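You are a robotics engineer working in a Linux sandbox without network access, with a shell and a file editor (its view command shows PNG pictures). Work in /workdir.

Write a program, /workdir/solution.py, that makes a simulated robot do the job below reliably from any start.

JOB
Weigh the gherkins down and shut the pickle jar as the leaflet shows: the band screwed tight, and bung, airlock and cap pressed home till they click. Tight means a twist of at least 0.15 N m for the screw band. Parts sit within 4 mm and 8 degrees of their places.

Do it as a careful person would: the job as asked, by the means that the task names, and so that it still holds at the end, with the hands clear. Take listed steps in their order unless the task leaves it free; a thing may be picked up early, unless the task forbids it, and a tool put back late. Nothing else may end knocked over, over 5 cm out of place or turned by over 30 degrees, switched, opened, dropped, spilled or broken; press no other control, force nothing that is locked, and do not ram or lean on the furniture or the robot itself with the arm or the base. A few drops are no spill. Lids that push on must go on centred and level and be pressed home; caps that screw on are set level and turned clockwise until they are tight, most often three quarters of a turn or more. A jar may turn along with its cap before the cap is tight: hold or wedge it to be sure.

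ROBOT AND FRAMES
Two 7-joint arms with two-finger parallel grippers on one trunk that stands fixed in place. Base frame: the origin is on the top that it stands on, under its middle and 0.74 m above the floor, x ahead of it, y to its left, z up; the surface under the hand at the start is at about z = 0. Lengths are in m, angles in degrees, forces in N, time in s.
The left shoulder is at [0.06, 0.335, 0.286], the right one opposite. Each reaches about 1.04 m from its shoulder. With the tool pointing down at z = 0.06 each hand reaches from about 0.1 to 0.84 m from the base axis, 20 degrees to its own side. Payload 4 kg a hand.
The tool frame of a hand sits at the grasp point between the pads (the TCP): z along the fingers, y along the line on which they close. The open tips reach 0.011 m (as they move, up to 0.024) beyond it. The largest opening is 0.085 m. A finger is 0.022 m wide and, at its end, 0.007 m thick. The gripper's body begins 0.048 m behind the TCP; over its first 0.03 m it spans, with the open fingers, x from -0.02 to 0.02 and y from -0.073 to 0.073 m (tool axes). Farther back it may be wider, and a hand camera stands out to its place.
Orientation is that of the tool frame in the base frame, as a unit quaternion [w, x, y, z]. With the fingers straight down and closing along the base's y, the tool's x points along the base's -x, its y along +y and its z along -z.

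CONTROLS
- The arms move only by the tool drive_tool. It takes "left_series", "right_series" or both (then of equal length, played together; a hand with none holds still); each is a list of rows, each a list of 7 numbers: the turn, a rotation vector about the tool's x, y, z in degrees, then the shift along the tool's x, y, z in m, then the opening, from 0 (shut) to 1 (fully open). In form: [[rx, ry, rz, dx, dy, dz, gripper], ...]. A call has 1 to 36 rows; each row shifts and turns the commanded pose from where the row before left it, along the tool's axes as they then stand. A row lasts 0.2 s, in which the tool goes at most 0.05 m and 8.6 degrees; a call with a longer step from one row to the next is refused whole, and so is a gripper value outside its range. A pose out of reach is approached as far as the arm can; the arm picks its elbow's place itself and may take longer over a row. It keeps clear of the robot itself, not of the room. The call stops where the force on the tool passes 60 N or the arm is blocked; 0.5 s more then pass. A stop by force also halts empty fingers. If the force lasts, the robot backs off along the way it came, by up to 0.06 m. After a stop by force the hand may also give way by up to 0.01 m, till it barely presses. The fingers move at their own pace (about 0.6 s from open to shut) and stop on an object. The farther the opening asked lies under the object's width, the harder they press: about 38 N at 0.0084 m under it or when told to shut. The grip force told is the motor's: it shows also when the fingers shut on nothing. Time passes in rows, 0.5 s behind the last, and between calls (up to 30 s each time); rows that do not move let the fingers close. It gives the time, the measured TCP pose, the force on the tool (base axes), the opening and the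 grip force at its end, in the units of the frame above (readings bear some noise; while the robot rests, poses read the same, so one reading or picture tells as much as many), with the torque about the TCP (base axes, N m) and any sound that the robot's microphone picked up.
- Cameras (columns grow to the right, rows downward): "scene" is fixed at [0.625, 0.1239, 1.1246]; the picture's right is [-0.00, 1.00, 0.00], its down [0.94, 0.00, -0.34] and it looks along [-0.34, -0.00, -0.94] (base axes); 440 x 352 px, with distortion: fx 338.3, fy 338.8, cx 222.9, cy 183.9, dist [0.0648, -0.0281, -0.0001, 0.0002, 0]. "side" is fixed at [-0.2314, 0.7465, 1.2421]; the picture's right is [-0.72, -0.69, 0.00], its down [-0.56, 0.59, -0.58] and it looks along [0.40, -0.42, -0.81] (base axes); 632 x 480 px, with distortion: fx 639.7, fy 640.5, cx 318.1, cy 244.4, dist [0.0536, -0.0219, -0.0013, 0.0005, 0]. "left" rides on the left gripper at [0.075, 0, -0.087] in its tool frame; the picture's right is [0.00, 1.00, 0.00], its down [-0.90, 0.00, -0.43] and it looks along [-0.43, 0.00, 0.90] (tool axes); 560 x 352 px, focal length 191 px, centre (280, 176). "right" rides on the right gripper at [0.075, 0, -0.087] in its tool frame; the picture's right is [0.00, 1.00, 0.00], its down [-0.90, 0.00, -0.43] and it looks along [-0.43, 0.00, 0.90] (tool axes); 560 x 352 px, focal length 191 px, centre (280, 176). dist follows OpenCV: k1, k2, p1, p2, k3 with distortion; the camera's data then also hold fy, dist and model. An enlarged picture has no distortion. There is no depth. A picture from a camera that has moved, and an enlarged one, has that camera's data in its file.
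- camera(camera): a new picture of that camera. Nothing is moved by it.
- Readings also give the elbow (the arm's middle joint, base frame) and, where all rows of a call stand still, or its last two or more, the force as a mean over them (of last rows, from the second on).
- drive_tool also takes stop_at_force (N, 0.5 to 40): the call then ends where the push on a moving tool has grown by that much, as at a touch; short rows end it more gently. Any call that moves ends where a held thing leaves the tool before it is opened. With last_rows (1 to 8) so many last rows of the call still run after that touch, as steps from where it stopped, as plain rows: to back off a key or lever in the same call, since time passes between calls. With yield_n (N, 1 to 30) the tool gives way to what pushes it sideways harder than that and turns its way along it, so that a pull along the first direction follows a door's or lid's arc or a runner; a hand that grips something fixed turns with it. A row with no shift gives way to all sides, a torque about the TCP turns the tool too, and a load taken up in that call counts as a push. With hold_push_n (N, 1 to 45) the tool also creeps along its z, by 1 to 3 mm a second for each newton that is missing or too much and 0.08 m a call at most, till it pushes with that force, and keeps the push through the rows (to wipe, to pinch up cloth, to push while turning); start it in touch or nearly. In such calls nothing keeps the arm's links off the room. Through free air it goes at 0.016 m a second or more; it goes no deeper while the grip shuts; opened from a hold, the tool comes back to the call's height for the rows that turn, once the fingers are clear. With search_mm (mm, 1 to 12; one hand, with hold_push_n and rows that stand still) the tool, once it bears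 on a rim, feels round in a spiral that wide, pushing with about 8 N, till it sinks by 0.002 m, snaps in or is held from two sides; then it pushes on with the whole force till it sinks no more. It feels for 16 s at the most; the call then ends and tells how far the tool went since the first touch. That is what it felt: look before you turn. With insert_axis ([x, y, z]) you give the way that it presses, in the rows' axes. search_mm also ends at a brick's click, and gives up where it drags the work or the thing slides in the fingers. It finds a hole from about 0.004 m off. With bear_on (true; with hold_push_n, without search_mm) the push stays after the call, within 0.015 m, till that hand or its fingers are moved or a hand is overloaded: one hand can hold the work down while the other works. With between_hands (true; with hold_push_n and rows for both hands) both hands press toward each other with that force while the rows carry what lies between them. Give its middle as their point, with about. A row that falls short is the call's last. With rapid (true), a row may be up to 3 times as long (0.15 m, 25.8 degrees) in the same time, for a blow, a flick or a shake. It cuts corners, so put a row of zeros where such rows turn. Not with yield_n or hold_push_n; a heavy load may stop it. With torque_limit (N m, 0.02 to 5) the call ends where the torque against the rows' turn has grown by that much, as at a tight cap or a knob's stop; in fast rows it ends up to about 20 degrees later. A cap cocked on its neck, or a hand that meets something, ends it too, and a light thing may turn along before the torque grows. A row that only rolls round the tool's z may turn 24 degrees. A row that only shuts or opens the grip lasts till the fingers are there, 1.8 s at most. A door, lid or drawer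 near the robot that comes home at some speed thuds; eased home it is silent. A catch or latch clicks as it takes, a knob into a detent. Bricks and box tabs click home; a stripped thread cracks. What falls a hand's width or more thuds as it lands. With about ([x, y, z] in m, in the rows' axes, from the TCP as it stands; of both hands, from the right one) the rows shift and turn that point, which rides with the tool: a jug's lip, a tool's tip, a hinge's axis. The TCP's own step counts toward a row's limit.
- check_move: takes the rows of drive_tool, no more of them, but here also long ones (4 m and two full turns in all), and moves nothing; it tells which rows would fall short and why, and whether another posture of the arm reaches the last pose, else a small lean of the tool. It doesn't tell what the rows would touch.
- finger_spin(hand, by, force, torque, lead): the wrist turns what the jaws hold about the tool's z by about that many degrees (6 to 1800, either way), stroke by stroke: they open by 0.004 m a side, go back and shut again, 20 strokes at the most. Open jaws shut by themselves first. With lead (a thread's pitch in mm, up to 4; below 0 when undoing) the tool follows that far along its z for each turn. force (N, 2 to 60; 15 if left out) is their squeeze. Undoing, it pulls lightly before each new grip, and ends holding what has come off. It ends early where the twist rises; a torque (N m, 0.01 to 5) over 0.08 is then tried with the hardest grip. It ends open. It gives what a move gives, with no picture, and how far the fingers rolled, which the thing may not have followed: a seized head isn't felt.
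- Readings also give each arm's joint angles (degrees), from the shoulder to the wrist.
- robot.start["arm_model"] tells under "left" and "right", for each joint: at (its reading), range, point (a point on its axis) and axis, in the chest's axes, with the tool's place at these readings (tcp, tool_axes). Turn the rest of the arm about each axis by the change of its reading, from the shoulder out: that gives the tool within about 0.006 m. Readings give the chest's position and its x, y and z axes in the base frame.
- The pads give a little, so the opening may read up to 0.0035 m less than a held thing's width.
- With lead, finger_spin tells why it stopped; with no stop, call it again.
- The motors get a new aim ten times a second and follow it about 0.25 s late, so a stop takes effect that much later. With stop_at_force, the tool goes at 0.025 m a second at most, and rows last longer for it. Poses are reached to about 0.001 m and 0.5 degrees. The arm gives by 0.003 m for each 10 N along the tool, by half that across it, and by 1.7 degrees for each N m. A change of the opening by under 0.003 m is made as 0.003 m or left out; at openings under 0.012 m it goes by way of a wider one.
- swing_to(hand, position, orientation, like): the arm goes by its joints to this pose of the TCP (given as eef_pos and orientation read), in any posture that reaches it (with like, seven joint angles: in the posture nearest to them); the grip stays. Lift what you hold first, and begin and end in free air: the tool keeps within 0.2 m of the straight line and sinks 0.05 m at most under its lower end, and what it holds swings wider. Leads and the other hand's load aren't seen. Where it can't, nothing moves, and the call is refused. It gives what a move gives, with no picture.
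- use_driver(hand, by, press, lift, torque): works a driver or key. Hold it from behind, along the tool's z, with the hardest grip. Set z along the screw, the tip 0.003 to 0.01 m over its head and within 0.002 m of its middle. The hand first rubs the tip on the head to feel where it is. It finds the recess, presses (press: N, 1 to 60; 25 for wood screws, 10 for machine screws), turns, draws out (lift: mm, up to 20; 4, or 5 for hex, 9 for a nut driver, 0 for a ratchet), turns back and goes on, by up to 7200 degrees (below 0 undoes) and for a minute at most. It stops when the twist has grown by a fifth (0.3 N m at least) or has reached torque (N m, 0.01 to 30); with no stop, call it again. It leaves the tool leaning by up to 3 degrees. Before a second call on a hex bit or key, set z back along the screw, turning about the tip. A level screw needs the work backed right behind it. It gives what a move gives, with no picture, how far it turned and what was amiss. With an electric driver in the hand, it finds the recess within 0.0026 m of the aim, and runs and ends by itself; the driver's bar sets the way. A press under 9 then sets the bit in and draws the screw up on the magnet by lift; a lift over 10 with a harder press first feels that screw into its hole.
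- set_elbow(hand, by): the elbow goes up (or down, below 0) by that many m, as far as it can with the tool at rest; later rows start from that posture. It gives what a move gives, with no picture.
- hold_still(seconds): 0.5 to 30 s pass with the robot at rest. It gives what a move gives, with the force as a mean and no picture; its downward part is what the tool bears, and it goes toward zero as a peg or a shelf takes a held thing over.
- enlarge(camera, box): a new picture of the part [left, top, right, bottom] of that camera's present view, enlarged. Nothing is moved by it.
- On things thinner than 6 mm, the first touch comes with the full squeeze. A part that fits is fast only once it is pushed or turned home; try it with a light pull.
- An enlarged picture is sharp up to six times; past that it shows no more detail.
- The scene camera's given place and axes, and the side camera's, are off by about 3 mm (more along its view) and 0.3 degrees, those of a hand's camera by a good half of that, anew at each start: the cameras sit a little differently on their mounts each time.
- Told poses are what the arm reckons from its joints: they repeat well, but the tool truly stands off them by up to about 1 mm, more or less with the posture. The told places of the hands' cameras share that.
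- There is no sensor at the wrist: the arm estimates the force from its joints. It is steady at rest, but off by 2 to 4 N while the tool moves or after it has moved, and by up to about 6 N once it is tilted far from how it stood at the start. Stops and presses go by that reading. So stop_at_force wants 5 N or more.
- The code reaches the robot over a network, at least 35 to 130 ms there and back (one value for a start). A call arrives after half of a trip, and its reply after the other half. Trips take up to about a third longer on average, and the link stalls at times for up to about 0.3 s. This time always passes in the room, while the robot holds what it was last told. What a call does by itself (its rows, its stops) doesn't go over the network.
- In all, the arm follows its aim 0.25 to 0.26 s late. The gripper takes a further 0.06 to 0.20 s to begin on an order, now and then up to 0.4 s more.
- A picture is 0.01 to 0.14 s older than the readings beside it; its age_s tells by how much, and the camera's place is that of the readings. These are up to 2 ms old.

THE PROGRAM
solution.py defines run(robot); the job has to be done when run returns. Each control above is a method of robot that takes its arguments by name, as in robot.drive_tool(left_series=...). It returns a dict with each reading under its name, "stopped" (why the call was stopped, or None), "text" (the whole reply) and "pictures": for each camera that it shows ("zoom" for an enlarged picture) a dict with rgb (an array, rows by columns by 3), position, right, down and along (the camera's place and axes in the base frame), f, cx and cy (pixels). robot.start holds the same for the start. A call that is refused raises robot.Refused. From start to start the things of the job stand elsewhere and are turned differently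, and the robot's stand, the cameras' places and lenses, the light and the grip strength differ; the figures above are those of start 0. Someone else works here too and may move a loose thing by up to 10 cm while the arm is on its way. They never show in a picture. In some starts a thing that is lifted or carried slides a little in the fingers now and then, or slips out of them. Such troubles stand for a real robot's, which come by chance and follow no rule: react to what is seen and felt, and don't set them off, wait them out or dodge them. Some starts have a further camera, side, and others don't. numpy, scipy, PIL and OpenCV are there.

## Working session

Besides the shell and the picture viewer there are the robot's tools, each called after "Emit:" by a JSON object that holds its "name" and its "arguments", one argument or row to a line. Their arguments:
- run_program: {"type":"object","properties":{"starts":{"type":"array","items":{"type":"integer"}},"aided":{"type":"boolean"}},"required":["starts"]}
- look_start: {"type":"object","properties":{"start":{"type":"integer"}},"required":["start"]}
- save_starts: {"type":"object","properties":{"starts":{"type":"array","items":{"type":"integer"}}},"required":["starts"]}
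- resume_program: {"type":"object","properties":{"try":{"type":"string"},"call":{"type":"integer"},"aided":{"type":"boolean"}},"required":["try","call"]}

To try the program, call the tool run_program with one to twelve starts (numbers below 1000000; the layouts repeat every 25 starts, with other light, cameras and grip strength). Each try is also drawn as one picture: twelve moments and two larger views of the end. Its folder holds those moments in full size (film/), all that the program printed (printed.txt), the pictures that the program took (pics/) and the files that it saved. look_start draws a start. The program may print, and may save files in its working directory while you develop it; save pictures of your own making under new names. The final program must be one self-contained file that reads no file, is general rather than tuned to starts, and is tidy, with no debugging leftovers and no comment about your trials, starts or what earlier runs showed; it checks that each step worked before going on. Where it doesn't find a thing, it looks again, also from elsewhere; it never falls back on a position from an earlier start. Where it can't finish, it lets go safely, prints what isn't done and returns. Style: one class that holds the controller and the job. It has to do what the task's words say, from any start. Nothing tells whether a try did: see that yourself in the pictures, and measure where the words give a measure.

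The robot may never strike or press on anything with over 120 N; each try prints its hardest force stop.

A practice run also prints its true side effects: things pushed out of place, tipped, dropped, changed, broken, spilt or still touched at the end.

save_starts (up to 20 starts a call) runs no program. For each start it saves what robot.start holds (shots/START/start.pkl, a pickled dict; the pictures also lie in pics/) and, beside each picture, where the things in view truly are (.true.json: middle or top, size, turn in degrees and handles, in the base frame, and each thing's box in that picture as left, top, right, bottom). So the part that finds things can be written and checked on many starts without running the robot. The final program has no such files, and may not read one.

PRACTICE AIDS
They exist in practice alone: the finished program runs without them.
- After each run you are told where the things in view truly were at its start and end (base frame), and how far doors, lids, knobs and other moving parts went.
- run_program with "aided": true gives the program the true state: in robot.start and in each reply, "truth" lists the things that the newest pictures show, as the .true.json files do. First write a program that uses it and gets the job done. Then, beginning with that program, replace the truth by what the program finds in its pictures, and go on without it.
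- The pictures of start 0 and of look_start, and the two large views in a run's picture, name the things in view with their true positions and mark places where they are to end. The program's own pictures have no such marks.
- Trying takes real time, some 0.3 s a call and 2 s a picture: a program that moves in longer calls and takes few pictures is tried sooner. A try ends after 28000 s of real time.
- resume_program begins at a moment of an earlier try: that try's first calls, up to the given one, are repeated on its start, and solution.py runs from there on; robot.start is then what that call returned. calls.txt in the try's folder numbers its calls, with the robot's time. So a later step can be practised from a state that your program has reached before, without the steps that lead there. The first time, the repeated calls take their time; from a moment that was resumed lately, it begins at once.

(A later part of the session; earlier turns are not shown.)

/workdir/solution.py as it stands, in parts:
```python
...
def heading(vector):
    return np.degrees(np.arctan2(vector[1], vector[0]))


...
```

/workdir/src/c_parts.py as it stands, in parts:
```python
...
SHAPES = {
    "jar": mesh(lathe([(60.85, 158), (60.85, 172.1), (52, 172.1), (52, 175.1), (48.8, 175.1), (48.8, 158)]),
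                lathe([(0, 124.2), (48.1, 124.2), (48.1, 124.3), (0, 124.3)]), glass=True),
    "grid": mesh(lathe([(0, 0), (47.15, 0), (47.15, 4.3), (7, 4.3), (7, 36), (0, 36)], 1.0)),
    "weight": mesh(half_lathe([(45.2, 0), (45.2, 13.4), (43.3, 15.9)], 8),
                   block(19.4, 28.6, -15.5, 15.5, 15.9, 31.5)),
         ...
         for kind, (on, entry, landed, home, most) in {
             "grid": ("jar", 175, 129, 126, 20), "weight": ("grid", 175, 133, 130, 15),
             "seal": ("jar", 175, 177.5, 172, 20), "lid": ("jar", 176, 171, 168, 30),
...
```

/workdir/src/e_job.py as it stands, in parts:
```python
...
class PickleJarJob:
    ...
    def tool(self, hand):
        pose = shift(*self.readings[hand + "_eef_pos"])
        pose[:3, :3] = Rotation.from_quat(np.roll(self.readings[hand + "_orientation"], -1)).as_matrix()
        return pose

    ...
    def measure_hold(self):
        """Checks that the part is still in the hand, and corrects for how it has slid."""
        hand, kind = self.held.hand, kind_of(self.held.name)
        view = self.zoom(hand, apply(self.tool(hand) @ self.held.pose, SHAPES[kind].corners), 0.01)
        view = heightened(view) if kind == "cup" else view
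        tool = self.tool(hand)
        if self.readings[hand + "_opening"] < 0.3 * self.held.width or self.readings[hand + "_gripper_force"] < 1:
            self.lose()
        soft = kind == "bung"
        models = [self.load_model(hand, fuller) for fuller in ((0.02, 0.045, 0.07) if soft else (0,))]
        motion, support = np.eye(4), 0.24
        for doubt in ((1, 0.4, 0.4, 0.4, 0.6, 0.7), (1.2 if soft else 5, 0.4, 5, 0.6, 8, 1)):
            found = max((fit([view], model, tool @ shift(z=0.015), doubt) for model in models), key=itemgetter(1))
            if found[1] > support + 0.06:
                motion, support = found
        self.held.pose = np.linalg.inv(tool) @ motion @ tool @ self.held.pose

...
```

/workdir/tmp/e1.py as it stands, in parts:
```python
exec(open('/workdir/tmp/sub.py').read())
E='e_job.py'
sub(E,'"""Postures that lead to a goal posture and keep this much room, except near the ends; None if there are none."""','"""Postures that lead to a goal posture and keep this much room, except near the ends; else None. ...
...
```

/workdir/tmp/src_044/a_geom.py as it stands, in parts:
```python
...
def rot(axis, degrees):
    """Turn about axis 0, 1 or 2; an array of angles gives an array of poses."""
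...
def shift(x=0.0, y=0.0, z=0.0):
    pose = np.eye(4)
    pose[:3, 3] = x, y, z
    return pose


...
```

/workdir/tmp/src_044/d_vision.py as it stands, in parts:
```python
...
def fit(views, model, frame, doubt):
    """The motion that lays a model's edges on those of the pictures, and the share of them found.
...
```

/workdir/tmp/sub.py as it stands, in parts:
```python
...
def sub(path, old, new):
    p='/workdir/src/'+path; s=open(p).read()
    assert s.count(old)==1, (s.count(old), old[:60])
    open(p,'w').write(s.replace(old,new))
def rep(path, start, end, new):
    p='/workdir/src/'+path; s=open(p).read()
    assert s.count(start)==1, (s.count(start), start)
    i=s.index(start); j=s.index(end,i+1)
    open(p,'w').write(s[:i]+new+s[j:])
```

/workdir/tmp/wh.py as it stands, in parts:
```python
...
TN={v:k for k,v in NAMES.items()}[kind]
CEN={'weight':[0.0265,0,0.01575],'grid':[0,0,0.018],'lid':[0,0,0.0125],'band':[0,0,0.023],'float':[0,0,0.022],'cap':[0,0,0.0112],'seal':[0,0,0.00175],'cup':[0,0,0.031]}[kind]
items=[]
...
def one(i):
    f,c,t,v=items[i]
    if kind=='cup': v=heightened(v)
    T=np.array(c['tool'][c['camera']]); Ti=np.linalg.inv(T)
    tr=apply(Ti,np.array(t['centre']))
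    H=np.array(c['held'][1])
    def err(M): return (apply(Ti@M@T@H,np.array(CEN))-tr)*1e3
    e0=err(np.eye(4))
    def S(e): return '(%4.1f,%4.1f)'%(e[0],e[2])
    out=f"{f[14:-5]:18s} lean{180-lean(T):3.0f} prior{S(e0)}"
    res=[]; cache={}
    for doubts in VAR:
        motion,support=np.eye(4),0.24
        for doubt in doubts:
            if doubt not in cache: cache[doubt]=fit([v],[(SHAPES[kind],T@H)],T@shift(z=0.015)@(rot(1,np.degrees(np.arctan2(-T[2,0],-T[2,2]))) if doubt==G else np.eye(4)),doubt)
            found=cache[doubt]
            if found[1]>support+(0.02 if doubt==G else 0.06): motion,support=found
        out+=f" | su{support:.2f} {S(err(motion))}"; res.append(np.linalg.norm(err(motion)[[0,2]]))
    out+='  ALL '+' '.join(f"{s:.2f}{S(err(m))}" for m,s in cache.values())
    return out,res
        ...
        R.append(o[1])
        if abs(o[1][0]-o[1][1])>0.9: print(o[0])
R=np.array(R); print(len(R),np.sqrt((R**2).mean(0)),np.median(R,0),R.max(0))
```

```bash
cd /workdir; python - <<'E'
s=open('tmp/wh.py').read()
s=s.replace("'cup':[0,0,0.031]}","'cup':[0,0,0.031],'bung':[0,0,0.011]}").replace("BG=(5,","BG=(1.2,")
s=s.replace("cache[doubt]=fit([v],[(SHAPES[kind],T@H)],T@shift(z=0.015)@(rot(1,np.degrees(np.arctan2(-T[2,0],-T[2,2]))) if doubt==G else np.eye(4)),doubt)","cache[doubt]=max((fit([v],[(SHAPES[kind],T@np.diag([1,np.clip(v.w/0.028+x,0.3,1),1,1])@H)],T@shift(z=0.015)@(rot(1,np.degrees(np.arctan2(-T[2,0],-T[2,2]))) if doubt==G else np.eye(4)),doubt) for x in (0.02,0.045,0.07)),key=itemgetter(1))")
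s=s.replace("if abs(o[1][0]-o[1][1])>0.9","if abs(o[1][0]-o[1][1])>0.5 or max(o[1])>2")
open('tmp/wh2.py','w').write(s)
E
timeout 570 python tmp/wh2.py bung
```

```text
110
041_start0/v33     lean  0 prior( 0.4, 0.2) | su0.91 (-1.5, 2.2) | su0.91 (-1.5, 2.2)  ALL 0.81(-0.5, 0.9) 0.91(-1.5, 2.2) 0.83(-0.6, 1.1)
042_start11/v404   lean 21 prior( 1.0,-0.4) | su0.77 ( 0.1,-0.4) | su0.83 ( 0.5,-1.0)  ALL 0.77( 0.1,-0.4) 0.79(-0.0,-0.2) 0.83( 0.5,-1.0)
042_start11/v465   lean 38 prior( 4.2,-6.6) | su0.65 ( 4.4,-6.4) | su0.67 ( 4.3,-6.3)  ALL 0.65( 4.4,-6.4) 0.66( 0.9,-1.6) 0.67( 4.3,-6.3)
042_start11/v471   lean 37 prior( 4.4,-7.1) | su0.71 ( 4.5,-7.0) | su0.71 ( 4.5,-7.0)  ALL 0.71( 4.5,-7.0) 0.69( 4.2,-6.6) 0.71( 4.5,-6.9)
042_start11/v483   lean 37 prior( 4.7,-6.9) | su0.72 ( 4.6,-6.8) | su0.72 ( 4.6,-6.8)  ALL 0.72( 4.6,-6.8) 0.74( 4.5,-6.6) 0.72( 4.6,-6.8)
042_start11/v487   lean 37 prior( 4.1,-5.7) | su0.69 ( 3.7,-5.7) | su0.69 ( 3.7,-5.7)  ALL 0.69( 3.7,-5.7) 0.70( 3.7,-5.7) 0.69( 3.8,-5.9)
042_start11/v511   lean  0 prior(-0.2,-0.3) | su0.88 (-0.4, 0.4) | su0.90 (-0.8, 0.9)  ALL 0.88(-0.4, 0.4) 0.90(-1.2, 1.4) 0.90(-0.8, 0.9)
042_start16/v365   lean 45 prior(-2.3, 0.9) | su0.61 (-2.4, 1.0) | su0.61 (-2.4, 1.0)  ALL 0.61(-2.4, 1.0) 0.66(-3.0, 1.4) 0.59(-2.4, 1.0)
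043_start29/v409   lean  1 prior( 0.1, 0.4) | su0.86 (-0.9, 0.7) | su0.85 (-0.4, 0.2)  ALL 0.75(-0.3, 0.1) 0.86(-0.9, 0.7) 0.85(-0.4, 0.2)
043_start29/v415   lean  4 prior( 2.5,-3.1) | su0.80 ( 2.4,-3.2) | su0.80 ( 2.4,-3.2)  ALL 0.80( 2.4,-3.2) 0.85(-0.4, 0.3) 0.81( 2.5,-3.2)
043_start35/v419   lean 45 prior( 4.2,-7.0) | su0.73 ( 1.5,-2.5) | su0.73 ( 1.5,-2.5)  ALL 0.62( 4.2,-7.1) 0.73( 1.5,-2.5) 0.61( 4.2,-7.0)
043_start35/v428   lean 45 prior( 4.2,-6.3) | su0.61 ( 4.5,-6.4) | su0.61 ( 4.5,-6.4)  ALL 0.61( 4.5,-6.4) 0.65( 1.6,-2.6) 0.63( 4.4,-6.6)
043_start35/v434   lean 45 prior( 4.2,-7.2) | su0.67 ( 1.1,-3.4) | su0.62 ( 4.1,-7.3)  ALL 0.59( 4.1,-7.2) 0.67( 1.1,-3.4) 0.62( 4.1,-7.3)
043_start35/v446   lean 45 prior( 4.0,-6.8) | su0.62 ( 3.8,-7.3) | su0.65 ( 3.9,-7.5)  ALL 0.62( 3.8,-7.3) 0.67( 1.1,-3.6) 0.65( 3.9,-7.5)
043_start35/v452   lean 47 prior( 3.8,-6.5) | su0.65 ( 3.9,-6.8) | su0.65 ( 3.9,-6.8)  ALL 0.65( 3.9,-6.8) 0.66( 1.1,-2.8) 0.63( 3.9,-6.8)
043_start35/v464   lean 48 prior( 3.6,-7.4) | su0.63 ( 4.0,-7.4) | su0.76 ( 3.9,-7.7)  ALL 0.63( 4.0,-7.4) 0.68( 1.0,-2.8) 0.76( 3.9,-7.7)
043_start35/v470   lean 48 prior( 4.2,-6.2) | su0.63 ( 4.4,-6.1) | su0.63 ( 4.4,-6.1)  ALL 0.63( 4.4,-6.1) 0.68( 1.5,-1.7) 0.63( 4.2,-6.3)
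043_start35/v482   lean 48 prior( 4.0,-6.7) | su0.74 ( 1.8,-3.4) | su0.74 ( 1.8,-3.4)  ALL 0.67( 3.9,-6.6) 0.74( 1.8,-3.4) 0.66( 3.9,-6.7)
043_start35/v487   lean 49 prior( 2.6,-4.6) | su0.73 ( 3.6,-7.2) | su0.70 ( 2.1,-4.4)  ALL 0.57( 1.7,-4.4) 0.73( 3.6,-7.2) 0.70( 2.1,-4.4)
043_start36/v441   lean  0 prior( 0.1,-2.0) | su0.90 ( 0.4, 1.1) | su0.90 (-0.2, 1.9)  ALL 0.56( 2.0,-1.5) 0.90( 0.4, 1.1) 0.90(-0.2, 1.9)
044_start33/v433   lean  5 prior(-1.7, 1.8) | su0.82 (-1.9, 1.1) | su0.86 (-1.4, 0.5)  ALL 0.82(-1.9, 1.1) 0.85(-1.3, 0.4) 0.86(-1.4, 0.5)
044_start33/v451   lean  6 prior(-0.9, 1.5) | su0.88 (-2.2, 0.7) | su0.88 (-2.2, 0.7)  ALL 0.36(-1.2, 1.7) 0.88(-2.2, 0.7) 0.44(-1.1,-0.2)
044_start39/v430   lean 20 prior(-1.0,-1.6) | su0.71 ( 1.1,-1.2) | su0.75 ( 0.1, 0.8)  ALL 0.71( 1.1,-1.2) 0.71( 0.0, 1.0) 0.75( 0.1, 0.8)
044_start54/v397   lean 10 prior(-1.1, 0.5) | su0.84 (-1.3, 1.6) | su0.82 (-1.1, 1.3)  ALL 0.76(-0.9, 0.9) 0.84(-1.3, 1.6) 0.82(-1.1, 1.3)
110 [2.67 2.7 ] [0.88 0.88] [8.36 8.58]
```

```bash
cd /workdir; python - <<'E'
exec(open('/workdir/tmp/sub.py').read())
rep('e_job.py','''        motion, support = np.eye(4), 0.24
''','''        self.held.pose = np.linalg.inv(tool) @ motion''','''        pads = tool @ shift(z=0.015)
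        plumb = pads @ rot(1, heading(-tool[2, [2, 0]]))
        motion, support = np.eye(4), 0.24
        for frame, doubt, lead in ((pads, (1, 0.4, 0.4, 0.4, 0.6, 0.7), 0.06),
                                   (plumb, (0.4, 0.4, 4, 0.4, 1, 0.7), 0.02),
                                   (pads, (1.2 if soft else 5, 0.4, 5, 0.6, 8, 1), 0.06)):
            found = max((fit([view], model, frame, doubt) for model in models), key=itemgetter(1))
            if found[1] > support + lead:
                motion, support = found
''')
sub('e_job.py','''        """Checks that the part is still in the hand, and corrects for how it has slid."""''','''        """Checks that the part is still in the hand, and whether it has stayed, sunk or slid in any other way."""''')
sub('c_parts.py','"weight": ("grid", 175, 133, 130, 15)','"weight": ("grid", 175, 136, 130, 15)')
E
dev/build.sh dev; python -c "import ast;ast.parse(open('/workdir/solution.py').read())"; awk 'length>120' src/*.py; cat tmp/sm.sh; cat tmp/kn.py
```

```text
1737 solution.py
#!/bin/bash
# short log: only the unusual
for r in "$@"; do echo "== $r"; grep -v "   \. \|   c \|   f v" /workdir/runs/$r/log.txt | grep -v "{ search\|{ recover\|= recover.*False\|= calib.*True\|= survey\|= plan\|= sight -> True\|= feel\|= close_on.*True\|= measure_hold\|= measure .*True\|= sits.*True\|= pick.*True\|= lower.*True\|= fit_part\|{ pick\|{ lower\|= inspect.*-> (\|{ twist\|{ press\|= press.*True\|heard: snap\|{ tighten\|= tighten\|NO ROUTE 0.03" | cut -c1-170 | awk '/{ fit_part/{printf "%s:%s%s ",$1,$4,$5; n=1; next} /= twist/{printf "%s ",$6; n=1; next} {if(n)print ""; n=0; print}'; done
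# moves of things that are not being handled
import sys,re,glob,json,os,numpy as np
NAMES={'pressing grid':'grid','rubber seal':'seal','jar lid':'lid','screw band':'band','rubber bung':'bung','airlock cup':'cup','airlock float':'float','airlock cap':'cap','seal holder':'cross','airlock holder':'rack','pickle jar':'jar','leaflet':'leaflet','marble weight':'weight'}
for r in sys.argv[1:]:
    log=open(f'/workdir/runs/{r}/log.txt').read()
    steps=[(int(n),k) for n,k in re.findall(r'(\d+)  \{ fit_part (\w+)',log)]+[(int(n),'tighten') for n in re.findall(r'(\d+)  \{ tighten',log)]
    steps.sort(); last={}; out=[]
    for n in sorted(int(re.findall(r'v(\d+)',f)[-1]) for f in glob.glob(f'/workdir/runs/{r}/v*.json')):
        c=json.load(open(f'/workdir/runs/{r}/v{n}.json'))
        for t in c['truth'] or []:
            k=NAMES[t['name']]; p=np.array(t['centre'])*1e3
            if k=='weight' or (k!='jar' and p[2]>100 and k!='leaflet'): continue
            if k in last:
                m,q,y=last[k]; between={s for a,s in steps if m<=a<n}|{([s for a,s in steps if a<m] or ['-'])[-1]}
                dy=(t['yaw']-y+90)%180-90
                if k not in between and not(k=='jar' and between=={'tighten'}) and (np.linalg.norm(p-q)>1.8 or abs(dy)>2): out.append(f"{k}@{m}-{n}({'/'.join(between)}) d{(p-q).round().astype(int).tolist()} y{dy:.0f}")
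            last[k]=(n,p,t['yaw'])
    print(r,*out,sep='\n   ')
```

Emit:
{"name": "run_program", "arguments": {
  "starts": [17,18,19,50,51,53,55,56,57,58,59,61],
  "aided": true
}}

```text
start 17: the program ran to its end; ended at 852 s after 575 calls; force stops 0; side effects: none; picture: runs/049_start17/film.png
truly, at the start (base frame, m): pressing grid middle [0.215, 0.253, 0.018], turned -18.0 degrees; marble weight middle [0.458, 0.485, 0.016], turned -6.0 degrees; marble weight middle [0.543, 0.297, 0.016], turned 154.0 degrees; rubber seal middle [0.264, -0.307, 0.002], turned 17.0 degrees; jar lid middle [0.493, -0.166, 0.013], turned -70.0 degrees; airlock float middle [0.471, 0.008, 0.022], turned 46.0 degrees; screw band middle [0.502, -0.373, 0.023], turned 178.0 degrees; rubber bung middle [0.211, 0.384, 0.011], turned -67.0 degrees; airlock cup middle [0.527, 0.171, 0.018], turned -10.0 degrees; airlock cap middle [0.348, 0.264, 0.012], turned -32.0 degrees; pickle jar middle [0.34, 0.0, 0.088], turned -90.0 degrees; airlock holder middle [0.43, 0.17, 0.01], turned -90.0 degrees; seal holder middle [0.285, -0.17, 0.006], turned -45.0 degrees
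truly, at the end (base frame, m): pressing grid middle [0.342, 0.002, 0.144], turned -48.0 degrees; marble weight middle [0.34, -0.025, 0.146], turned -89.0 degrees; marble weight middle [0.341, 0.029, 0.146], turned 90.0 degrees; rubber seal middle [0.34, 0.0, 0.174], turned 33.0 degrees; jar lid middle [0.34, 0.0, 0.18], turned -39.0 degrees; airlock float middle [0.341, 0.002, 0.235], turned 32.0 degrees; screw band middle [0.341, 0.001, 0.181], turned 169.0 degrees; rubber bung middle [0.34, 0.0, 0.192], turned -38.0 degrees; airlock cup middle [0.34, 0.0, 0.217], turned 54.0 degrees; airlock cap middle [0.34, 0.0, 0.251], turned -62.0 degrees
The gherkins are weighed down and the jar is shut.

start 18: the program ran to its end; ended at 849 s after 568 calls; force stops 0; side effects: none; picture: runs/049_start18/film.png
truly, at the start (base frame, m): pressing grid middle [0.172, 0.111, 0.018], turned 130.0 degrees; marble weight middle [0.55, 0.327, 0.016], turned -103.0 degrees; marble weight middle [0.226, 0.409, 0.016], turned -13.0 degrees; rubber seal middle [0.228, -0.285, 0.002], turned 64.0 degrees; jar lid middle [0.512, -0.085, 0.013], turned 113.0 degrees; airlock float middle [0.304, 0.188, 0.022], turned -164.0 degrees; screw band middle [0.468, -0.425, 0.023], turned 95.0 degrees; rubber bung middle [0.137, 0.261, 0.011], turned 178.0 degrees; airlock cup middle [0.408, 0.292, 0.018], turned -61.0 degrees; airlock cap middle [0.407, 0.473, 0.012], turned -21.0 degrees; pickle jar middle [0.34, 0.0, 0.088], turned -90.0 degrees; seal holder middle [0.285, -0.17, 0.006], turned -45.0 degrees; airlock holder middle [0.43, 0.17, 0.01], turned -90.0 degrees
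truly, at the end (base frame, m): pressing grid middle [0.342, 0.005, 0.144], turned 95.0 degrees; marble weight middle [0.338, -0.022, 0.146], turned -96.0 degrees; marble weight middle [0.344, 0.034, 0.146], turned 82.0 degrees; rubber seal middle [0.34, 0.007, 0.174], turned 66.0 degrees; jar lid middle [0.341, 0.007, 0.18], turned 123.0 degrees; airlock float middle [0.34, 0.007, 0.235], turned -151.0 degrees; screw band middle [0.34, 0.006, 0.181], turned -150.0 degrees; rubber bung middle [0.341, 0.007, 0.192], turned -141.0 degrees; airlock cup middle [0.341, 0.007, 0.217], turned -136.0 degrees; airlock cap middle [0.342, 0.006, 0.251], turned -84.0 degrees
The gherkins are weighed down and the jar is shut.

start 19: the program ran to its end; ended at 776 s after 527 calls; force stops 0; side effects: none; picture: runs/049_start19/film.png
truly, at the start (base frame, m): pressing grid middle [0.283, 0.308, 0.018], turned -175.0 degrees; marble weight middle [0.432, 0.147, 0.016], turned 94.0 degrees; marble weight middle [0.309, 0.425, 0.016], turned 79.0 degrees; rubber seal middle [0.22, -0.204, 0.002], turned -96.0 degrees; jar lid middle [0.417, -0.067, 0.013], turned -91.0 degrees; airlock float middle [0.478, 0.096, 0.022], turned -144.0 degrees; screw band middle [0.454, -0.296, 0.023], turned 29.0 degrees; rubber bung middle [0.272, 0.224, 0.011], turned -7.0 degrees; airlock cup middle [0.193, 0.459, 0.018], turned 112.0 degrees; airlock cap middle [0.222, 0.556, 0.012], turned 23.0 degrees; leaflet middle [0.635, 0.04, 0.133], turned -95.0 degrees; pickle jar middle [0.29, 0.1, 0.088], turned -90.0 degrees; airlock holder middle [0.38, 0.27, 0.01], turned -90.0 degrees; seal holder middle [0.235, -0.07, 0.006], turned -45.0 degrees
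truly, at the end (base frame, m): pressing grid middle [0.289, 0.103, 0.144], turned 152.0 degrees; marble weight middle [0.288, 0.131, 0.146], turned 90.0 degrees; marble weight middle [0.29, 0.075, 0.146], turned -89.0 degrees; rubber seal middle [0.288, 0.103, 0.174], turned -99.0 degrees; jar lid middle [0.288, 0.102, 0.18], turned -63.0 degrees; airlock float middle [0.289, 0.103, 0.235], turned -159.0 degrees; screw band middle [0.288, 0.103, 0.181], turned 63.0 degrees; rubber bung middle [0.288, 0.102, 0.191], turned -69.0 degrees; airlock cup middle [0.288, 0.103, 0.217], turned 48.0 degrees; airlock cap middle [0.288, 0.103, 0.251], turned 53.0 degrees
The gherkins are weighed down and the jar is shut.

start 50: the program ran to its end; ended at 114 s after 63 calls; force stops 0; side effects: none; picture: runs/049_start50/film.png
truly, at the start (base frame, m): pressing grid middle [0.203, 0.29, 0.018], turned 108.0 degrees; marble weight middle [0.522, 0.323, 0.016], turned -157.0 degrees; marble weight middle [0.287, 0.504, 0.016], turned 6.0 degrees; rubber seal middle [0.162, -0.144, 0.002], turned 178.0 degrees; jar lid middle [0.479, -0.124, 0.013], turned 178.0 degrees; airlock float middle [0.194, 0.18, 0.022], turned 2.0 degrees; screw band middle [0.359, -0.322, 0.023], turned -98.0 degrees; rubber bung middle [0.485, 0.158, 0.011], turned -22.0 degrees; airlock cup middle [0.392, 0.485, 0.018], turned -101.0 degrees; airlock cap middle [0.184, 0.085, 0.012], turned -88.0 degrees; pickle jar middle [0.34, 0.1, 0.088], turned -90.0 degrees; seal holder middle [0.285, -0.07, 0.006], turned -45.0 degrees; airlock holder middle [0.43, 0.27, 0.01], turned -90.0 degrees; leaflet middle [0.68, -0.001, 0.133], turned -94.0 degrees
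truly, at the end (base frame, m): pressing grid middle [0.203, 0.29, 0.018], turned 108.0 degrees; marble weight middle [0.522, 0.323, 0.016], turned -157.0 degrees; marble weight middle [0.287, 0.504, 0.016], turned 6.0 degrees; rubber seal middle [0.162, -0.144, 0.002], turned 178.0 degrees; jar lid middle [0.479, -0.124, 0.013], turned 178.0 degrees; airlock float middle [0.194, 0.18, 0.022], turned 2.0 degrees; screw band middle [0.359, -0.322, 0.023], turned -98.0 degrees; rubber bung middle [0.485, 0.158, 0.011], turned -22.0 degrees; airlock cup middle [0.392, 0.485, 0.018], turned -101.0 degrees; airlock cap middle [0.184, 0.085, 0.012], turned -88.0 degrees
Stopped: the leaflet was not found
Not done: grid, weight 1, weight 2, seal, lid, band, bung, cup, float, cap

start 51: the program ran to its end; ended at 796 s after 522 calls; force stops 0; side effects: none; picture: runs/049_start51/film.png
truly, at the start (base frame, m): pressing grid middle [0.312, 0.506, 0.018], turned -46.0 degrees; marble weight middle [0.524, 0.259, 0.016], turned 73.0 degrees; marble weight middle [0.189, 0.209, 0.016], turned 34.0 degrees; rubber seal middle [0.224, -0.184, 0.009], turned 79.0 degrees; jar lid middle [0.487, -0.096, 0.013], turned -89.0 degrees; airlock float middle [0.457, 0.359, 0.022], turned -6.0 degrees; screw band middle [0.454, -0.404, 0.023], turned -33.0 degrees; rubber bung middle [0.507, 0.099, 0.011], turned 124.0 degrees; airlock cup middle [0.194, 0.069, 0.018], turned 154.0 degrees; airlock cap middle [0.309, 0.267, 0.012], turned -12.0 degrees; pickle jar middle [0.34, 0.0, 0.088], turned -90.0 degrees; leaflet middle [0.683, -0.024, 0.133], turned -87.0 degrees; seal holder middle [0.27, -0.162, 0.006], turned -69.0 degrees; airlock holder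 middle [0.43, 0.17, 0.01], turned -90.0 degrees
truly, at the end (base frame, m): pressing grid middle [0.34, 0.001, 0.144], turned -102.0 degrees; marble weight middle [0.339, -0.027, 0.146], turned -90.0 degrees; marble weight middle [0.339, 0.027, 0.146], turned 92.0 degrees; rubber seal middle [0.34, 0.001, 0.174], turned 139.0 degrees; jar lid middle [0.34, 0.0, 0.18], turned -74.0 degrees; airlock float middle [0.34, 0.0, 0.235], turned -55.0 degrees; screw band middle [0.34, 0.0, 0.181], turned -11.0 degrees; rubber bung middle [0.34, 0.0, 0.191], turned 111.0 degrees; airlock cup middle [0.34, 0.0, 0.217], turned 60.0 degrees; airlock cap middle [0.34, 0.0, 0.251], turned -31.0 degrees
The gherkins are weighed down and the jar is shut.

start 53: the program ran to its end; ended at 879 s after 559 calls; force stops 0; side effects: none; picture: runs/049_start53/film.png
truly, at the start (base frame, m): pressing grid middle [0.279, -0.133, 0.018], turned 32.0 degrees; marble weight middle [0.508, 0.204, 0.016], turned 80.0 degrees; marble weight middle [0.237, 0.263, 0.016], turned -57.0 degrees; rubber seal middle [0.828, 0.007, 0.002], turned 34.0 degrees; jar lid middle [0.688, 0.178, 0.013], turned 3.0 degrees; airlock float middle [0.215, -0.022, 0.022], turned 169.0 degrees; screw band middle [0.875, 0.228, 0.023], turned -61.0 degrees; rubber bung middle [0.123, 0.015, 0.011], turned -56.0 degrees; airlock cup middle [0.491, -0.137, 0.018], turned -32.0 degrees; airlock cap middle [0.128, -0.115, 0.012], turned -64.0 degrees; pickle jar middle [0.5, 0.04, 0.088], turned 0.0 degrees; leaflet middle [0.541, 0.392, 0.133], turned -4.0 degrees; airlock holder middle [0.33, 0.13, 0.01], turned 0.0 degrees; seal holder middle [0.67, -0.015, 0.006], turned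 45.0 degrees
truly, at the end (base frame, m): pressing grid middle [0.503, 0.043, 0.144], turned 30.0 degrees; marble weight middle [0.529, 0.042, 0.146], turned -3.0 degrees; marble weight middle [0.474, 0.044, 0.146], turned 177.0 degrees; rubber seal middle [0.502, 0.043, 0.174], turned 2.0 degrees; jar lid middle [0.503, 0.043, 0.18], turned -18.0 degrees; airlock float middle [0.501, 0.042, 0.235], turned -160.0 degrees; screw band middle [0.502, 0.043, 0.181], turned -131.0 degrees; rubber bung middle [0.503, 0.043, 0.191], turned -112.0 degrees; airlock cup middle [0.503, 0.043, 0.217], turned -66.0 degrees; airlock cap middle [0.503, 0.043, 0.251], turned -19.0 degrees
The gherkins are weighed down and the jar is shut.

start 55: the program ran to its end; ended at 880 s after 568 calls; force stops 0; side effects: none; picture: runs/049_start55/film.png
truly, at the start (base frame, m): pressing grid middle [0.224, 0.13, 0.018], turned 48.0 degrees; marble weight middle [0.494, 0.386, 0.016], turned -6.0 degrees; marble weight middle [0.338, 0.403, 0.016], turned -173.0 degrees; rubber seal middle [0.239, -0.406, 0.002], turned -155.0 degrees; jar lid middle [0.405, -0.195, 0.013], turned -90.0 degrees; airlock float middle [0.187, -0.078, 0.022], turned -69.0 degrees; screw band middle [0.443, -0.365, 0.023], turned -95.0 degrees; rubber bung middle [0.144, 0.314, 0.011], turned -76.0 degrees; airlock cup middle [0.496, 0.263, 0.018], turned -53.0 degrees; airlock cap middle [0.301, 0.303, 0.012], turned -51.0 degrees; airlock holder middle [0.38, 0.12, 0.01], turned -90.0 degrees; pickle jar middle [0.29, -0.05, 0.088], turned -90.0 degrees; leaflet middle [0.614, -0.024, 0.133], turned -95.0 degrees; seal holder middle [0.235, -0.22, 0.006], turned -45.0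 degrees
truly, at the end (base frame, m): pressing grid middle [0.29, -0.042, 0.144], turned 14.0 degrees; marble weight middle [0.288, -0.07, 0.146], turned -92.0 degrees; marble weight middle [0.29, -0.015, 0.146], turned 88.0 degrees; rubber seal middle [0.29, -0.044, 0.174], turned -114.0 degrees; jar lid middle [0.289, -0.044, 0.18], turned -65.0 degrees; airlock float middle [0.29, -0.043, 0.235], turned -24.0 degrees; screw band middle [0.29, -0.044, 0.181], turned -134.0 degrees; rubber bung middle [0.289, -0.044, 0.191], turned -156.0 degrees; airlock cup middle [0.289, -0.044, 0.217], turned -136.0 degrees; airlock cap middle [0.289, -0.044, 0.251], turned -96.0 degrees
The gherkins are weighed down and the jar is shut.

start 56: the program ran to its end; ended at 858 s after 556 calls; force stops 0; side effects: none; picture: runs/049_start56/film.png
truly, at the start (base frame, m): pressing grid middle [0.299, -0.199, 0.018], turned -163.0 degrees; marble weight middle [0.167, 0.002, 0.016], turned -100.0 degrees; marble weight middle [0.214, 0.146, 0.016], turned -18.0 degrees; rubber seal middle [0.78, -0.129, 0.002], turned 132.0 degrees; jar lid middle [0.67, 0.19, 0.013], turned 160.0 degrees; airlock float middle [0.198, -0.222, 0.022], turned -32.0 degrees; screw band middle [0.884, 0.219, 0.023], turned -177.0 degrees; rubber bung middle [0.33, 0.237, 0.011], turned 91.0 degrees; airlock cup middle [0.279, -0.018, 0.018], turned 132.0 degrees; airlock cap middle [0.429, -0.145, 0.012], turned -103.0 degrees; airlock holder middle [0.33, 0.13, 0.01], turned 0.0 degrees; pickle jar middle [0.5, 0.04, 0.088], turned 0.0 degrees; leaflet middle [0.444, 0.394, 0.133], turned 1.0 degrees
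truly, at the end (base frame, m): pressing grid middle [0.512, 0.044, 0.144], turned -159.0 degrees; marble weight middle [0.539, 0.038, 0.146], turned -11.0 degrees; marble weight middle [0.483, 0.05, 0.146], turned 168.0 degrees; rubber seal middle [0.51, 0.043, 0.174], turned -163.0 degrees; jar lid middle [0.51, 0.043, 0.18], turned 136.0 degrees; airlock float middle [0.511, 0.044, 0.235], turned 4.0 degrees; screw band middle [0.511, 0.044, 0.181], turned 131.0 degrees; rubber bung middle [0.51, 0.043, 0.191], turned 52.0 degrees; airlock cup middle [0.51, 0.043, 0.217], turned -152.0 degrees; airlock cap middle [0.51, 0.043, 0.251], turned -30.0 degrees
The gherkins are weighed down and the jar is shut.

start 57: the program ran to its end; ended at 97 s after 63 calls; force stops 0; side effects: none; picture: runs/049_start57/film.png
truly, at the start (base frame, m): pressing grid middle [0.151, 0.161, 0.018], turned -142.0 degrees; marble weight middle [0.351, 0.368, 0.016], turned 173.0 degrees; marble weight middle [0.598, 0.343, 0.016], turned 130.0 degrees; rubber seal middle [0.298, -0.217, 0.002], turned 56.0 degrees; jar lid middle [0.495, -0.013, 0.013], turned -96.0 degrees; airlock float middle [0.164, 0.338, 0.022], turned 15.0 degrees; screw band middle [0.503, -0.323, 0.023], turned -78.0 degrees; rubber bung middle [0.46, 0.091, 0.011], turned 73.0 degrees; airlock cup middle [0.493, 0.159, 0.018], turned -72.0 degrees; airlock cap middle [0.436, 0.399, 0.012], turned -45.0 degrees; airlock holder middle [0.43, 0.27, 0.01], turned -90.0 degrees; pickle jar middle [0.34, 0.1, 0.088], turned -90.0 degrees; seal holder middle [0.285, -0.07, 0.006], turned -45.0 degrees; leaflet middle [0.705, 0.034, 0.133], turned -93.0 degrees
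truly, at the end (base frame, m): pressing grid middle [0.151, 0.161, 0.018], turned -142.0 degrees; marble weight middle [0.351, 0.368, 0.016], turned 173.0 degrees; marble weight middle [0.598, 0.343, 0.016], turned 130.0 degrees; rubber seal middle [0.298, -0.217, 0.002], turned 56.0 degrees; jar lid middle [0.495, -0.013, 0.013], turned -96.0 degrees; airlock float middle [0.164, 0.338, 0.022], turned 15.0 degrees; screw band middle [0.503, -0.323, 0.023], turned -78.0 degrees; rubber bung middle [0.46, 0.091, 0.011], turned 73.0 degrees; airlock cup middle [0.493, 0.159, 0.018], turned -72.0 degrees; airlock cap middle [0.436, 0.399, 0.012], turned -45.0 degrees
Stopped: the leaflet was not found
Not done: grid, weight 1, weight 2, seal, lid, band, bung, cup, float, cap

start 58: the program ran to its end; ended at 901 s after 570 calls; force stops 0; side effects: none; picture: runs/049_start58/film.png
truly, at the start (base frame, m): pressing grid middle [0.32, 0.167, 0.018], turned 115.0 degrees; marble weight middle [0.4, 0.45, 0.016], turned -8.0 degrees; marble weight middle [0.339, 0.326, 0.016], turned -121.0 degrees; rubber seal middle [0.181, -0.189, 0.009], turned -18.0 degrees; jar lid middle [0.489, -0.088, 0.013], turned -175.0 degrees; airlock float middle [0.156, 0.083, 0.022], turned -39.0 degrees; screw band middle [0.428, -0.397, 0.023], turned 145.0 degrees; rubber bung middle [0.222, -0.02, 0.011], turned 136.0 degrees; airlock cup middle [0.216, 0.059, 0.018], turned 141.0 degrees; airlock cap middle [0.455, 0.297, 0.012], turned -96.0 degrees; pickle jar middle [0.34, 0.0, 0.088], turned -90.0 degrees; airlock holder middle [0.43, 0.17, 0.01], turned -90.0 degrees; seal holder middle [0.263, -0.182, 0.006], turned -53.0 degrees; leaflet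 middle [0.674, -0.033, 0.133], turned -88.0 degrees
truly, at the end (base frame, m): pressing grid middle [0.342, -0.001, 0.144], turned 84.0 degrees; marble weight middle [0.341, -0.029, 0.146], turned -90.0 degrees; marble weight middle [0.341, 0.027, 0.146], turned 90.0 degrees; rubber seal middle [0.34, 0.0, 0.174], turned 43.0 degrees; jar lid middle [0.34, 0.0, 0.18], turned -169.0 degrees; airlock float middle [0.34, 0.0, 0.235], turned -70.0 degrees; screw band middle [0.341, 0.0, 0.181], turned 169.0 degrees; rubber bung middle [0.34, -0.001, 0.191], turned -173.0 degrees; airlock cup middle [0.34, -0.001, 0.217], turned 60.0 degrees; airlock cap middle [0.34, -0.001, 0.251], turned -141.0 degrees
The gherkins are weighed down and the jar is shut.

start 59: the program ran to its end; ended at 940 s after 594 calls; force stops 0; side effects: none; picture: runs/049_start59/film.png
truly, at the start (base frame, m): pressing grid middle [0.296, -0.185, 0.018], turned -120.0 degrees; marble weight middle [0.144, 0.087, 0.016], turned -8.0 degrees; marble weight middle [0.289, 0.206, 0.016], turned 110.0 degrees; rubber seal middle [0.729, -0.158, 0.002], turned 126.0 degrees; jar lid middle [0.661, 0.166, 0.013], turned 2.0 degrees; airlock float middle [0.063, 0.107, 0.022], turned 85.0 degrees; screw band middle [0.841, 0.243, 0.023], turned -72.0 degrees; rubber bung middle [0.426, 0.195, 0.011], turned -65.0 degrees; airlock cup middle [0.16, 0.309, 0.018], turned -93.0 degrees; airlock cap middle [0.081, -0.08, 0.012], turned -116.0 degrees; leaflet middle [0.494, 0.381, 0.133], turned 3.0 degrees; pickle jar middle [0.5, 0.04, 0.088], turned 0.0 degrees; airlock holder middle [0.33, 0.13, 0.01], turned 0.0 degrees; seal holder middle [0.67, -0.015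, 0.006], turned 45.0 degrees
truly, at the end (base frame, m): pressing grid middle [0.502, 0.043, 0.144], turned -107.0 degrees; marble weight middle [0.53, 0.042, 0.146], turned -2.0 degrees; marble weight middle [0.476, 0.044, 0.146], turned 178.0 degrees; rubber seal middle [0.501, 0.041, 0.174], turned -161.0 degrees; jar lid middle [0.5, 0.042, 0.18], turned -15.0 degrees; airlock float middle [0.063, 0.107, 0.022], turned 85.0 degrees; screw band middle [0.501, 0.042, 0.181], turned -131.0 degrees; rubber bung middle [0.5, 0.042, 0.191], turned -112.0 degrees; airlock cup middle [0.16, 0.309, 0.018], turned -93.0 degrees; airlock cap middle [0.081, -0.08, 0.012], turned -116.0 degrees
Stopped: the cup could not be picked up
Not done: cup, float, cap

start 61: the program ran to its end; ended at 802 s after 533 calls; force stops 0; side effects: none; picture: runs/049_start61/film.png
truly, at the start (base frame, m): pressing grid middle [0.519, 0.035, 0.018], turned 5.0 degrees; marble weight middle [0.526, 0.187, 0.016], turned 27.0 degrees; marble weight middle [0.35, 0.337, 0.016], turned 8.0 degrees; rubber seal middle [0.244, -0.217, 0.012], turned 103.0 degrees; jar lid middle [0.5, -0.113, 0.013], turned -104.0 degrees; airlock float middle [0.277, 0.238, 0.022], turned 43.0 degrees; screw band middle [0.434, -0.41, 0.023], turned -114.0 degrees; rubber bung middle [0.485, 0.383, 0.011], turned 116.0 degrees; airlock cup middle [0.349, 0.147, 0.018], turned 68.0 degrees; airlock cap middle [0.208, 0.126, 0.012], turned 68.0 degrees; airlock holder middle [0.43, 0.17, 0.01], turned -90.0 degrees; pickle jar middle [0.34, 0.0, 0.088], turned -90.0 degrees; leaflet middle [0.708, 0.088, 0.133], turned -89.0 degrees; seal holder middle [0.254, -0.193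, 0.006], turned -52.0 degrees
truly, at the end (base frame, m): pressing grid middle [0.341, 0.0, 0.144], turned -10.0 degrees; marble weight middle [0.341, 0.027, 0.146], turned 90.0 degrees; marble weight middle [0.342, -0.029, 0.146], turned -90.0 degrees; rubber seal middle [0.341, 0.0, 0.174], turned 148.0 degrees; jar lid middle [0.341, 0.0, 0.18], turned -89.0 degrees; airlock float middle [0.341, 0.0, 0.235], turned 58.0 degrees; screw band middle [0.341, 0.0, 0.181], turned 171.0 degrees; rubber bung middle [0.341, 0.0, 0.191], turned 7.0 degrees; airlock cup middle [0.341, 0.0, 0.217], turned 56.0 degrees; airlock cap middle [0.341, 0.0, 0.251], turned 37.0 degrees
The gherkins are weighed down and the jar is shut.
```

```bash
cd /workdir; for s in 50 57; do echo == $s; grep -v "   \. " runs/049_start$s/log.txt | cut -c1-160; ls runs/049_start$s | head -50 | tr '\n' ' '; done; cat tmp/sc.py
```

```text
== 50
   8       f v8 [2.0, 2.0, 2.0, 0.08, 0.08, 0.08] su 0.87 [-1.7  0.5  0.4 -0.  -0.   0. ]
   8   = calibrate left -> True 
  19       f v19 [2.0, 2.0, 2.0, 0.08, 0.08, 0.08] su 0.87 [-0.2 -1.2 -1.   0.  -0.   0. ]
  19   = calibrate right -> True 
  26      f v26 [15.0, 15.0, 0.0, 0.0, 0.0, 3.0] su 0.66 [-3.8  3.6  0.   0.   0.   1.6]
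  26      c jar [(0.12, [320.0, 94.0]), (0.11, [680.0, -554.0])]
  26      c band [(0.46, [358.0, -320.0]), (0.04, [340.0, 84.0])]
  26      c seal [(0.72, [162.0, -142.0]), (0.07, [274.0, -140.0])]
  26      c cap [(0.7, [184.0, 88.0]), (0.1, [174.0, 68.0])]
  26      c rack [(0.75, [430.0, 274.0]), (0.18, [34.0, -608.0])]
  26      c cross [(0.67, [284.0, -68.0]), (0.1, [340.0, -10.0])]
  26      c lid [(0.56, [478.0, -120.0]), (0.16, [202.0, 302.0])]
  26      c grid [(0.3, [204.0, 296.0]), (0.13, [518.0, 234.0])]
  26      c bung [(0.47, [486.0, 160.0]), (0.23, [276.0, 464.0])]
  26      c float [(0.55, [194.0, 184.0]), (0.09, [324.0, 50.0])]
  26      c weight 1 [(0.27, [370.0, -323.0]), (0.26, [286.0, 77.0])]
  26      c weight 2 [(0.27, [370.0, -323.0]), (0.26, [286.0, 77.0])]
  26      c cup [(0.41, [265.0, 545.0]), (0.4, [275.0, 514.0])]
  44      f v44 [15.0, 15.0, 0.0, 0.0, 0.0, 3.0] su 0.50 [-3.7  3.9  0.   0.   0.   1.4]
  62      f v62 [15.0, 15.0, 0.0, 0.0, 0.0, 3.0] su 0.53 [-3.3  3.4  0.   0.   0.   1.5]
  63  END [] t 114.4 cpu 22.361394048
calls.txt film film.png log.txt pics printed.txt solution.py v10.json v10.png v11.json v11.png v14.json v14.png v15.json v15.png v19.json v19.png v21.json v21.png v22.json v22.png v25.json v25.png v26.json v26.png v30.json v30.png v31.json v31.png v34.json v34.png v35.json v35.png v39.json v39.png v40.json v40.png v43.json v43.png v44.json v44.png v48.json v48.png v49.json v49.png v5.json v5.png v52.json v52.png v53.json == 57
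   8       f v8 [2.0, 2.0, 2.0, 0.08, 0.08, 0.08] su 0.88 [ 1.   0.7 -1.  -0.   0.   0.1]
   8   = calibrate left -> True 
  19       f v19 [2.0, 2.0, 2.0, 0.08, 0.08, 0.08] su 0.89 [-0.8 -0.7 -2.8  0.   0.   0.1]
  19   = calibrate right -> True 
  26      f v26 [15.0, 15.0, 0.0, 0.0, 0.0, 3.0] su 0.05 [-1.7 -8.9  0.   0.   0.   2.2]
  44      f v44 [15.0, 15.0, 0.0, 0.0, 0.0, 3.0] su 0.55 [-4.6 10.7  0.   0.   0.  -0.6]
  62      f v62 [15.0, 15.0, 0.0, 0.0, 0.0, 3.0] su 0.62 [-4.5 10.7  0.   0.   0.  -0.5]
  63  END [] t 96.6 cpu 9.091063084
calls.txt film film.png log.txt pics printed.txt solution.py v10.json v10.png v11.json v11.png v14.json v14.png v15.json v15.png v19.json v19.png v21.json v21.png v22.json v22.png v25.json v25.png v26.json v26.png v30.json v30.png v31.json v31.png v34.json v34.png v35.json v35.png v39.json v39.png v40.json v40.png v43.json v43.png v44.json v44.png v48.json v48.png v49.json v49.png v5.json v5.png v52.json v52.png v53.json import re,glob,collections,sys
S=collections.defaultdict(list)
for f in sorted(glob.glob('/workdir/runs/04[34]_start*/log.txt')):
    t=open(f).read(); t=t[:t.index('= survey')]
    rows=re.findall(r' *(\d+) +c ([a-z]+(?: \d)?) \[\(([\d.]+), \[(.*?)\]\), \(([\d.]+)',t)
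    last={k:eval(p) for n,k,a,p,b in rows}
    rounds=sorted({int(r[0]) for r in rows})
    for n,k,a,p,b in rows:
        p=eval(p); ok=any(abs(p[0]-q[0])+abs(p[1]-q[1])<14 for kk,q in last.items() if kk.split()[0]==k.split()[0])
        S[k].append((float(a),ok,float(b),rounds.index(int(n)),f[18:-8]))
for k,v in S.items():
    good=sorted(a for a,ok,b,r,f in v if ok); bad=sorted([a for a,ok,b,r,f in v if not ok]+[b for a,ok,b,r,f in v if k!='weight 1'])
    print(k,'lowest true',good[:8],'highest false',bad[-6:])
print(collections.Counter((k,r) for k,v in S.items() for a,ok,b,r,f in v if a<{'cross':.18,'float':.15,'cup':.2}.get(k,.33)))
```

```bash
cd /workdir; tmp/sm.sh 049_start{17,18,19,51,53,55,56,58,59,61} | cut -c1-200 | head -120; python tmp/kn.py 049_start{17,18,19,51,53,55,56,58,59,61}
```

```text
== 049_start17
44:grid 76:weight1 110:weight2 142:seal 176:lid 211:band (119.8,False) (170.5,False) (81,True) 351:bung 
 379      >> drive_tool ['the left tool went since the first touch: [0.0029, -0.0051, -0.0007]', 'stopped in row 8 (left hand): it sank and bears again, or is held from t
 397      >> drive_tool ['the left tool went since the first touch: [0.0056, 0.0023, -0.0075]', 'stopped in row 8 (left hand): it sank and bears again, or is held from tw
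 415      >> drive_tool ['the left tool went since the first touch: [0.0055, 0.0023, -0.008]', 'stopped in row 8 (left hand): it sank and bears again, or is held from two
 433      >> drive_tool ['the left tool went since the first touch: [0.0034, 0.0056, -0.0098]', 'stopped in row 8 (left hand): it sank and bears again, or is held from tw
462:cup 501:float 537:cap 
 575  END ['grid', 'weight 1', 'weight 2', 'seal', 'lid', 'band', 'bung', 'cup', 'float', 'cap'] t 851.9 cpu 62.668992302999996
== 049_start18
44:grid 74:weight1 
  87   = pick weight 1 -> False 
  87   { put_aside
  89    REFUSED swing_to it found no way there; nothing moved
  97   = put_aside -> None 
132:weight2 166:seal 
 179    SLIP swing_to the seal slipped out of the hand ['(220.7,-214.4,95.3 y24 t178.9)', '(227.5,-335.3,517.0 y47 t160.2)']
 186    = search seal -> None (236.0,-260.0,0.0 y0 t0.0)
222:lid 257:band (119.6,False) (219,False) (40.58,True) 399:bung 453:cup 
 494      >> drive_tool ['stopped in row 2 (left hand): the held thing left the tool; the commanded pose is now the measured one']
495:float 528:cap 
 568  END ['grid', 'weight 1', 'weight 2', 'seal', 'lid', 'band', 'bung', 'cup', 'float', 'cap'] t 848.6 cpu 54.888386112
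== 049_start19
26:grid 60:weight1 
  74    = close_on right -> False 
114:weight2 148:seal 181:lid 216:band (120.4,False) (230.1,False) (21.12,True) 356:bung 411:cup 451:float 486:cap 
 527  END ['grid', 'weight 1', 'weight 2', 'seal', 'lid', 'band', 'bung', 'cup', 'float', 'cap'] t 775.5 cpu 42.345826398
== 049_start51
44:grid 75:weight1 110:weight2 144:seal 175:lid 210:band (120.1,False) (170.5,False) (80.17,True) 351:bung 
 380      >> drive_tool ['the left tool went since the first touch: [0.0013, -0.0013, -0.005]', 'stopped in row 8 (left hand): it sank and bears again, or is held from tw
393:cup 432:float 464:cap 
 478    SLIP swing_to the cap slipped out of the hand ['(312.9,247.4,95.8 y-15 t170.2)', '(228.2,-335.4,516.6 y-69 t160.1)']
 483    = search cap -> None (312.0,262.0,0.0 y0 t0.0)
 522  END ['grid', 'weight 1', 'weight 2', 'seal', 'lid', 'band', 'bung', 'cup', 'float', 'cap'] t 796.4 cpu 64.704873357
== 049_start53
44:grid 75:weight1 109:weight2 144:seal 196:lid 231:band (120.3,False) (230.3,False) (21.31,True) 373:bung 443:cup 
 484      >> drive_tool ['stopped in row 3 (right hand): the held thing left the tool; the commanded pose is now the measured one']
484:float 519:cap 
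 559  END ['grid', 'weight 1', 'weight 2', 'seal', 'lid', 'band', 'bung', 'cup', 'float', 'cap'] t 878.9 cpu 61.425256649
== 049_start55
26:grid 59:weight1 92:weight2 125:seal 163:lid 196:band (119.5,False) (230.4,False) (25.8,True) 338:bung 
 366      >> drive_tool ['the left tool went since the first touch: [-0.0009, 0.0008, -0.0005]', 'stopped in row 8 (left hand): it sank and bears again, or is held from t
 384      >> drive_tool ['the left tool went since the first touch: [0.0007, 0.0008, -0.0031]']
 399      >> drive_tool ['the left tool went since the first touch: [0.0028, 0.0016, -0.0006]', 'stopped in row 8 (left hand): it sank and bears again, or is held from tw
459:cup 500:float 532:cap 
 568  END ['grid', 'weight 1', 'weight 2', 'seal', 'lid', 'band', 'bung', 'cup', 'float', 'cap'] t 880.0 cpu 42.746762732
== 049_start56
44:grid 74:weight1 107:weight2 141:seal 175:lid 210:band (120.2,False) (229.4,False) (30.96,True) 350:bung 
 361    SLIP drive_tool the bung slipped out of the hand ['(330.4,235.7,67.9 y-15 t170.0)', '(227.6,-335.2,516.9 y-12 t159.9)']
 367    = search bung -> None (335.1,235.2,5.9 y-20 t61.0)
421:cup 462:float 497:cap 
 509    = close_on right -> False 
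 513    = measure right cap -> False (428.5,-144.8,-0.4 y-0 t0.1)T(425,-85,12 f0 y-102 t0)
 518    = search cap -> None (424.0,-84.0,0.0 y0 t0.0)
 556  END ['grid', 'weight 1', 'weight 2', 'seal', 'lid', 'band', 'bung', 'cup', 'float', 'cap'] t 858.3 cpu 68.748324188
== 049_start58
44:grid 77:weight1 106:weight2 
 117    = close_on left -> False 
 121    = measure left weight 2 -> False (353.0,348.5,0.2 y-121 t0.1)T(341,-30,146 f130 y-89 t0) T(391,371,16 f0 y-123 t0)
 126    = search weight 2 -> None (403.9,394.9,0.0 y-120 t0.0)
 143    = search weight 2 -> None (409.9,396.9,0.0 y-120 t0.0)
176:seal 208:lid 
 222    SLIP swing_to the lid slipped out of the hand ['(227.3,335.2,516.6 y-48 t160.0)', '(491.4,-90.0,186.2 y30 t179.7)']
 227    = search lid -> None (494.0,-90.0,0.0 y0 t0.0)
259:band (119.7,False) (170.5,False) (81.12,True) 400:bung 456:cup 497:float 533:cap 
 570  END ['grid', 'weight 1', 'weight 2', 'seal', 'lid', 'band', 'bung', 'cup', 'float', 'cap'] t 901.3 cpu 71.022862889
== 049_start59
44:grid 76:weight1 107:weight2 141:seal 175:lid 210:band (120.4,False) (229.5,False) (21.33,True) 351:bung 402:cup 
 412    = close_on left -> False 
 425    = search cup -> None (160.0,281.4,15.1 y90 t84.2)
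 434    = close_on left -> False 
 504    = search cup -> None (158.0,281.4,15.1 y90 t84.2)
 514    = close_on left -> False 
 594  END ['grid', 'weight 1', 'weight 2', 'seal', 'lid', 'band', 'bung'] t 939.7 cpu 71.05477129900001
== 049_start61
44:grid 76:weight1 108:weight2 140:seal 174:lid 209:band (119.7,False) (170.3,False) (80.63,True) 350:bung 418:cup 457:float 491:cap 
 533  END ['grid', 'weight 1', 'weight 2', 'seal', 'lid', 'band', 'bung', 'cup', 'float', 'cap'] t 801.8 cpu 61.400714420999996
049_start17
049_start18
049_start19
049_start51
049_start53
049_start55
049_start56
049_start58
049_start59
049_start61
```

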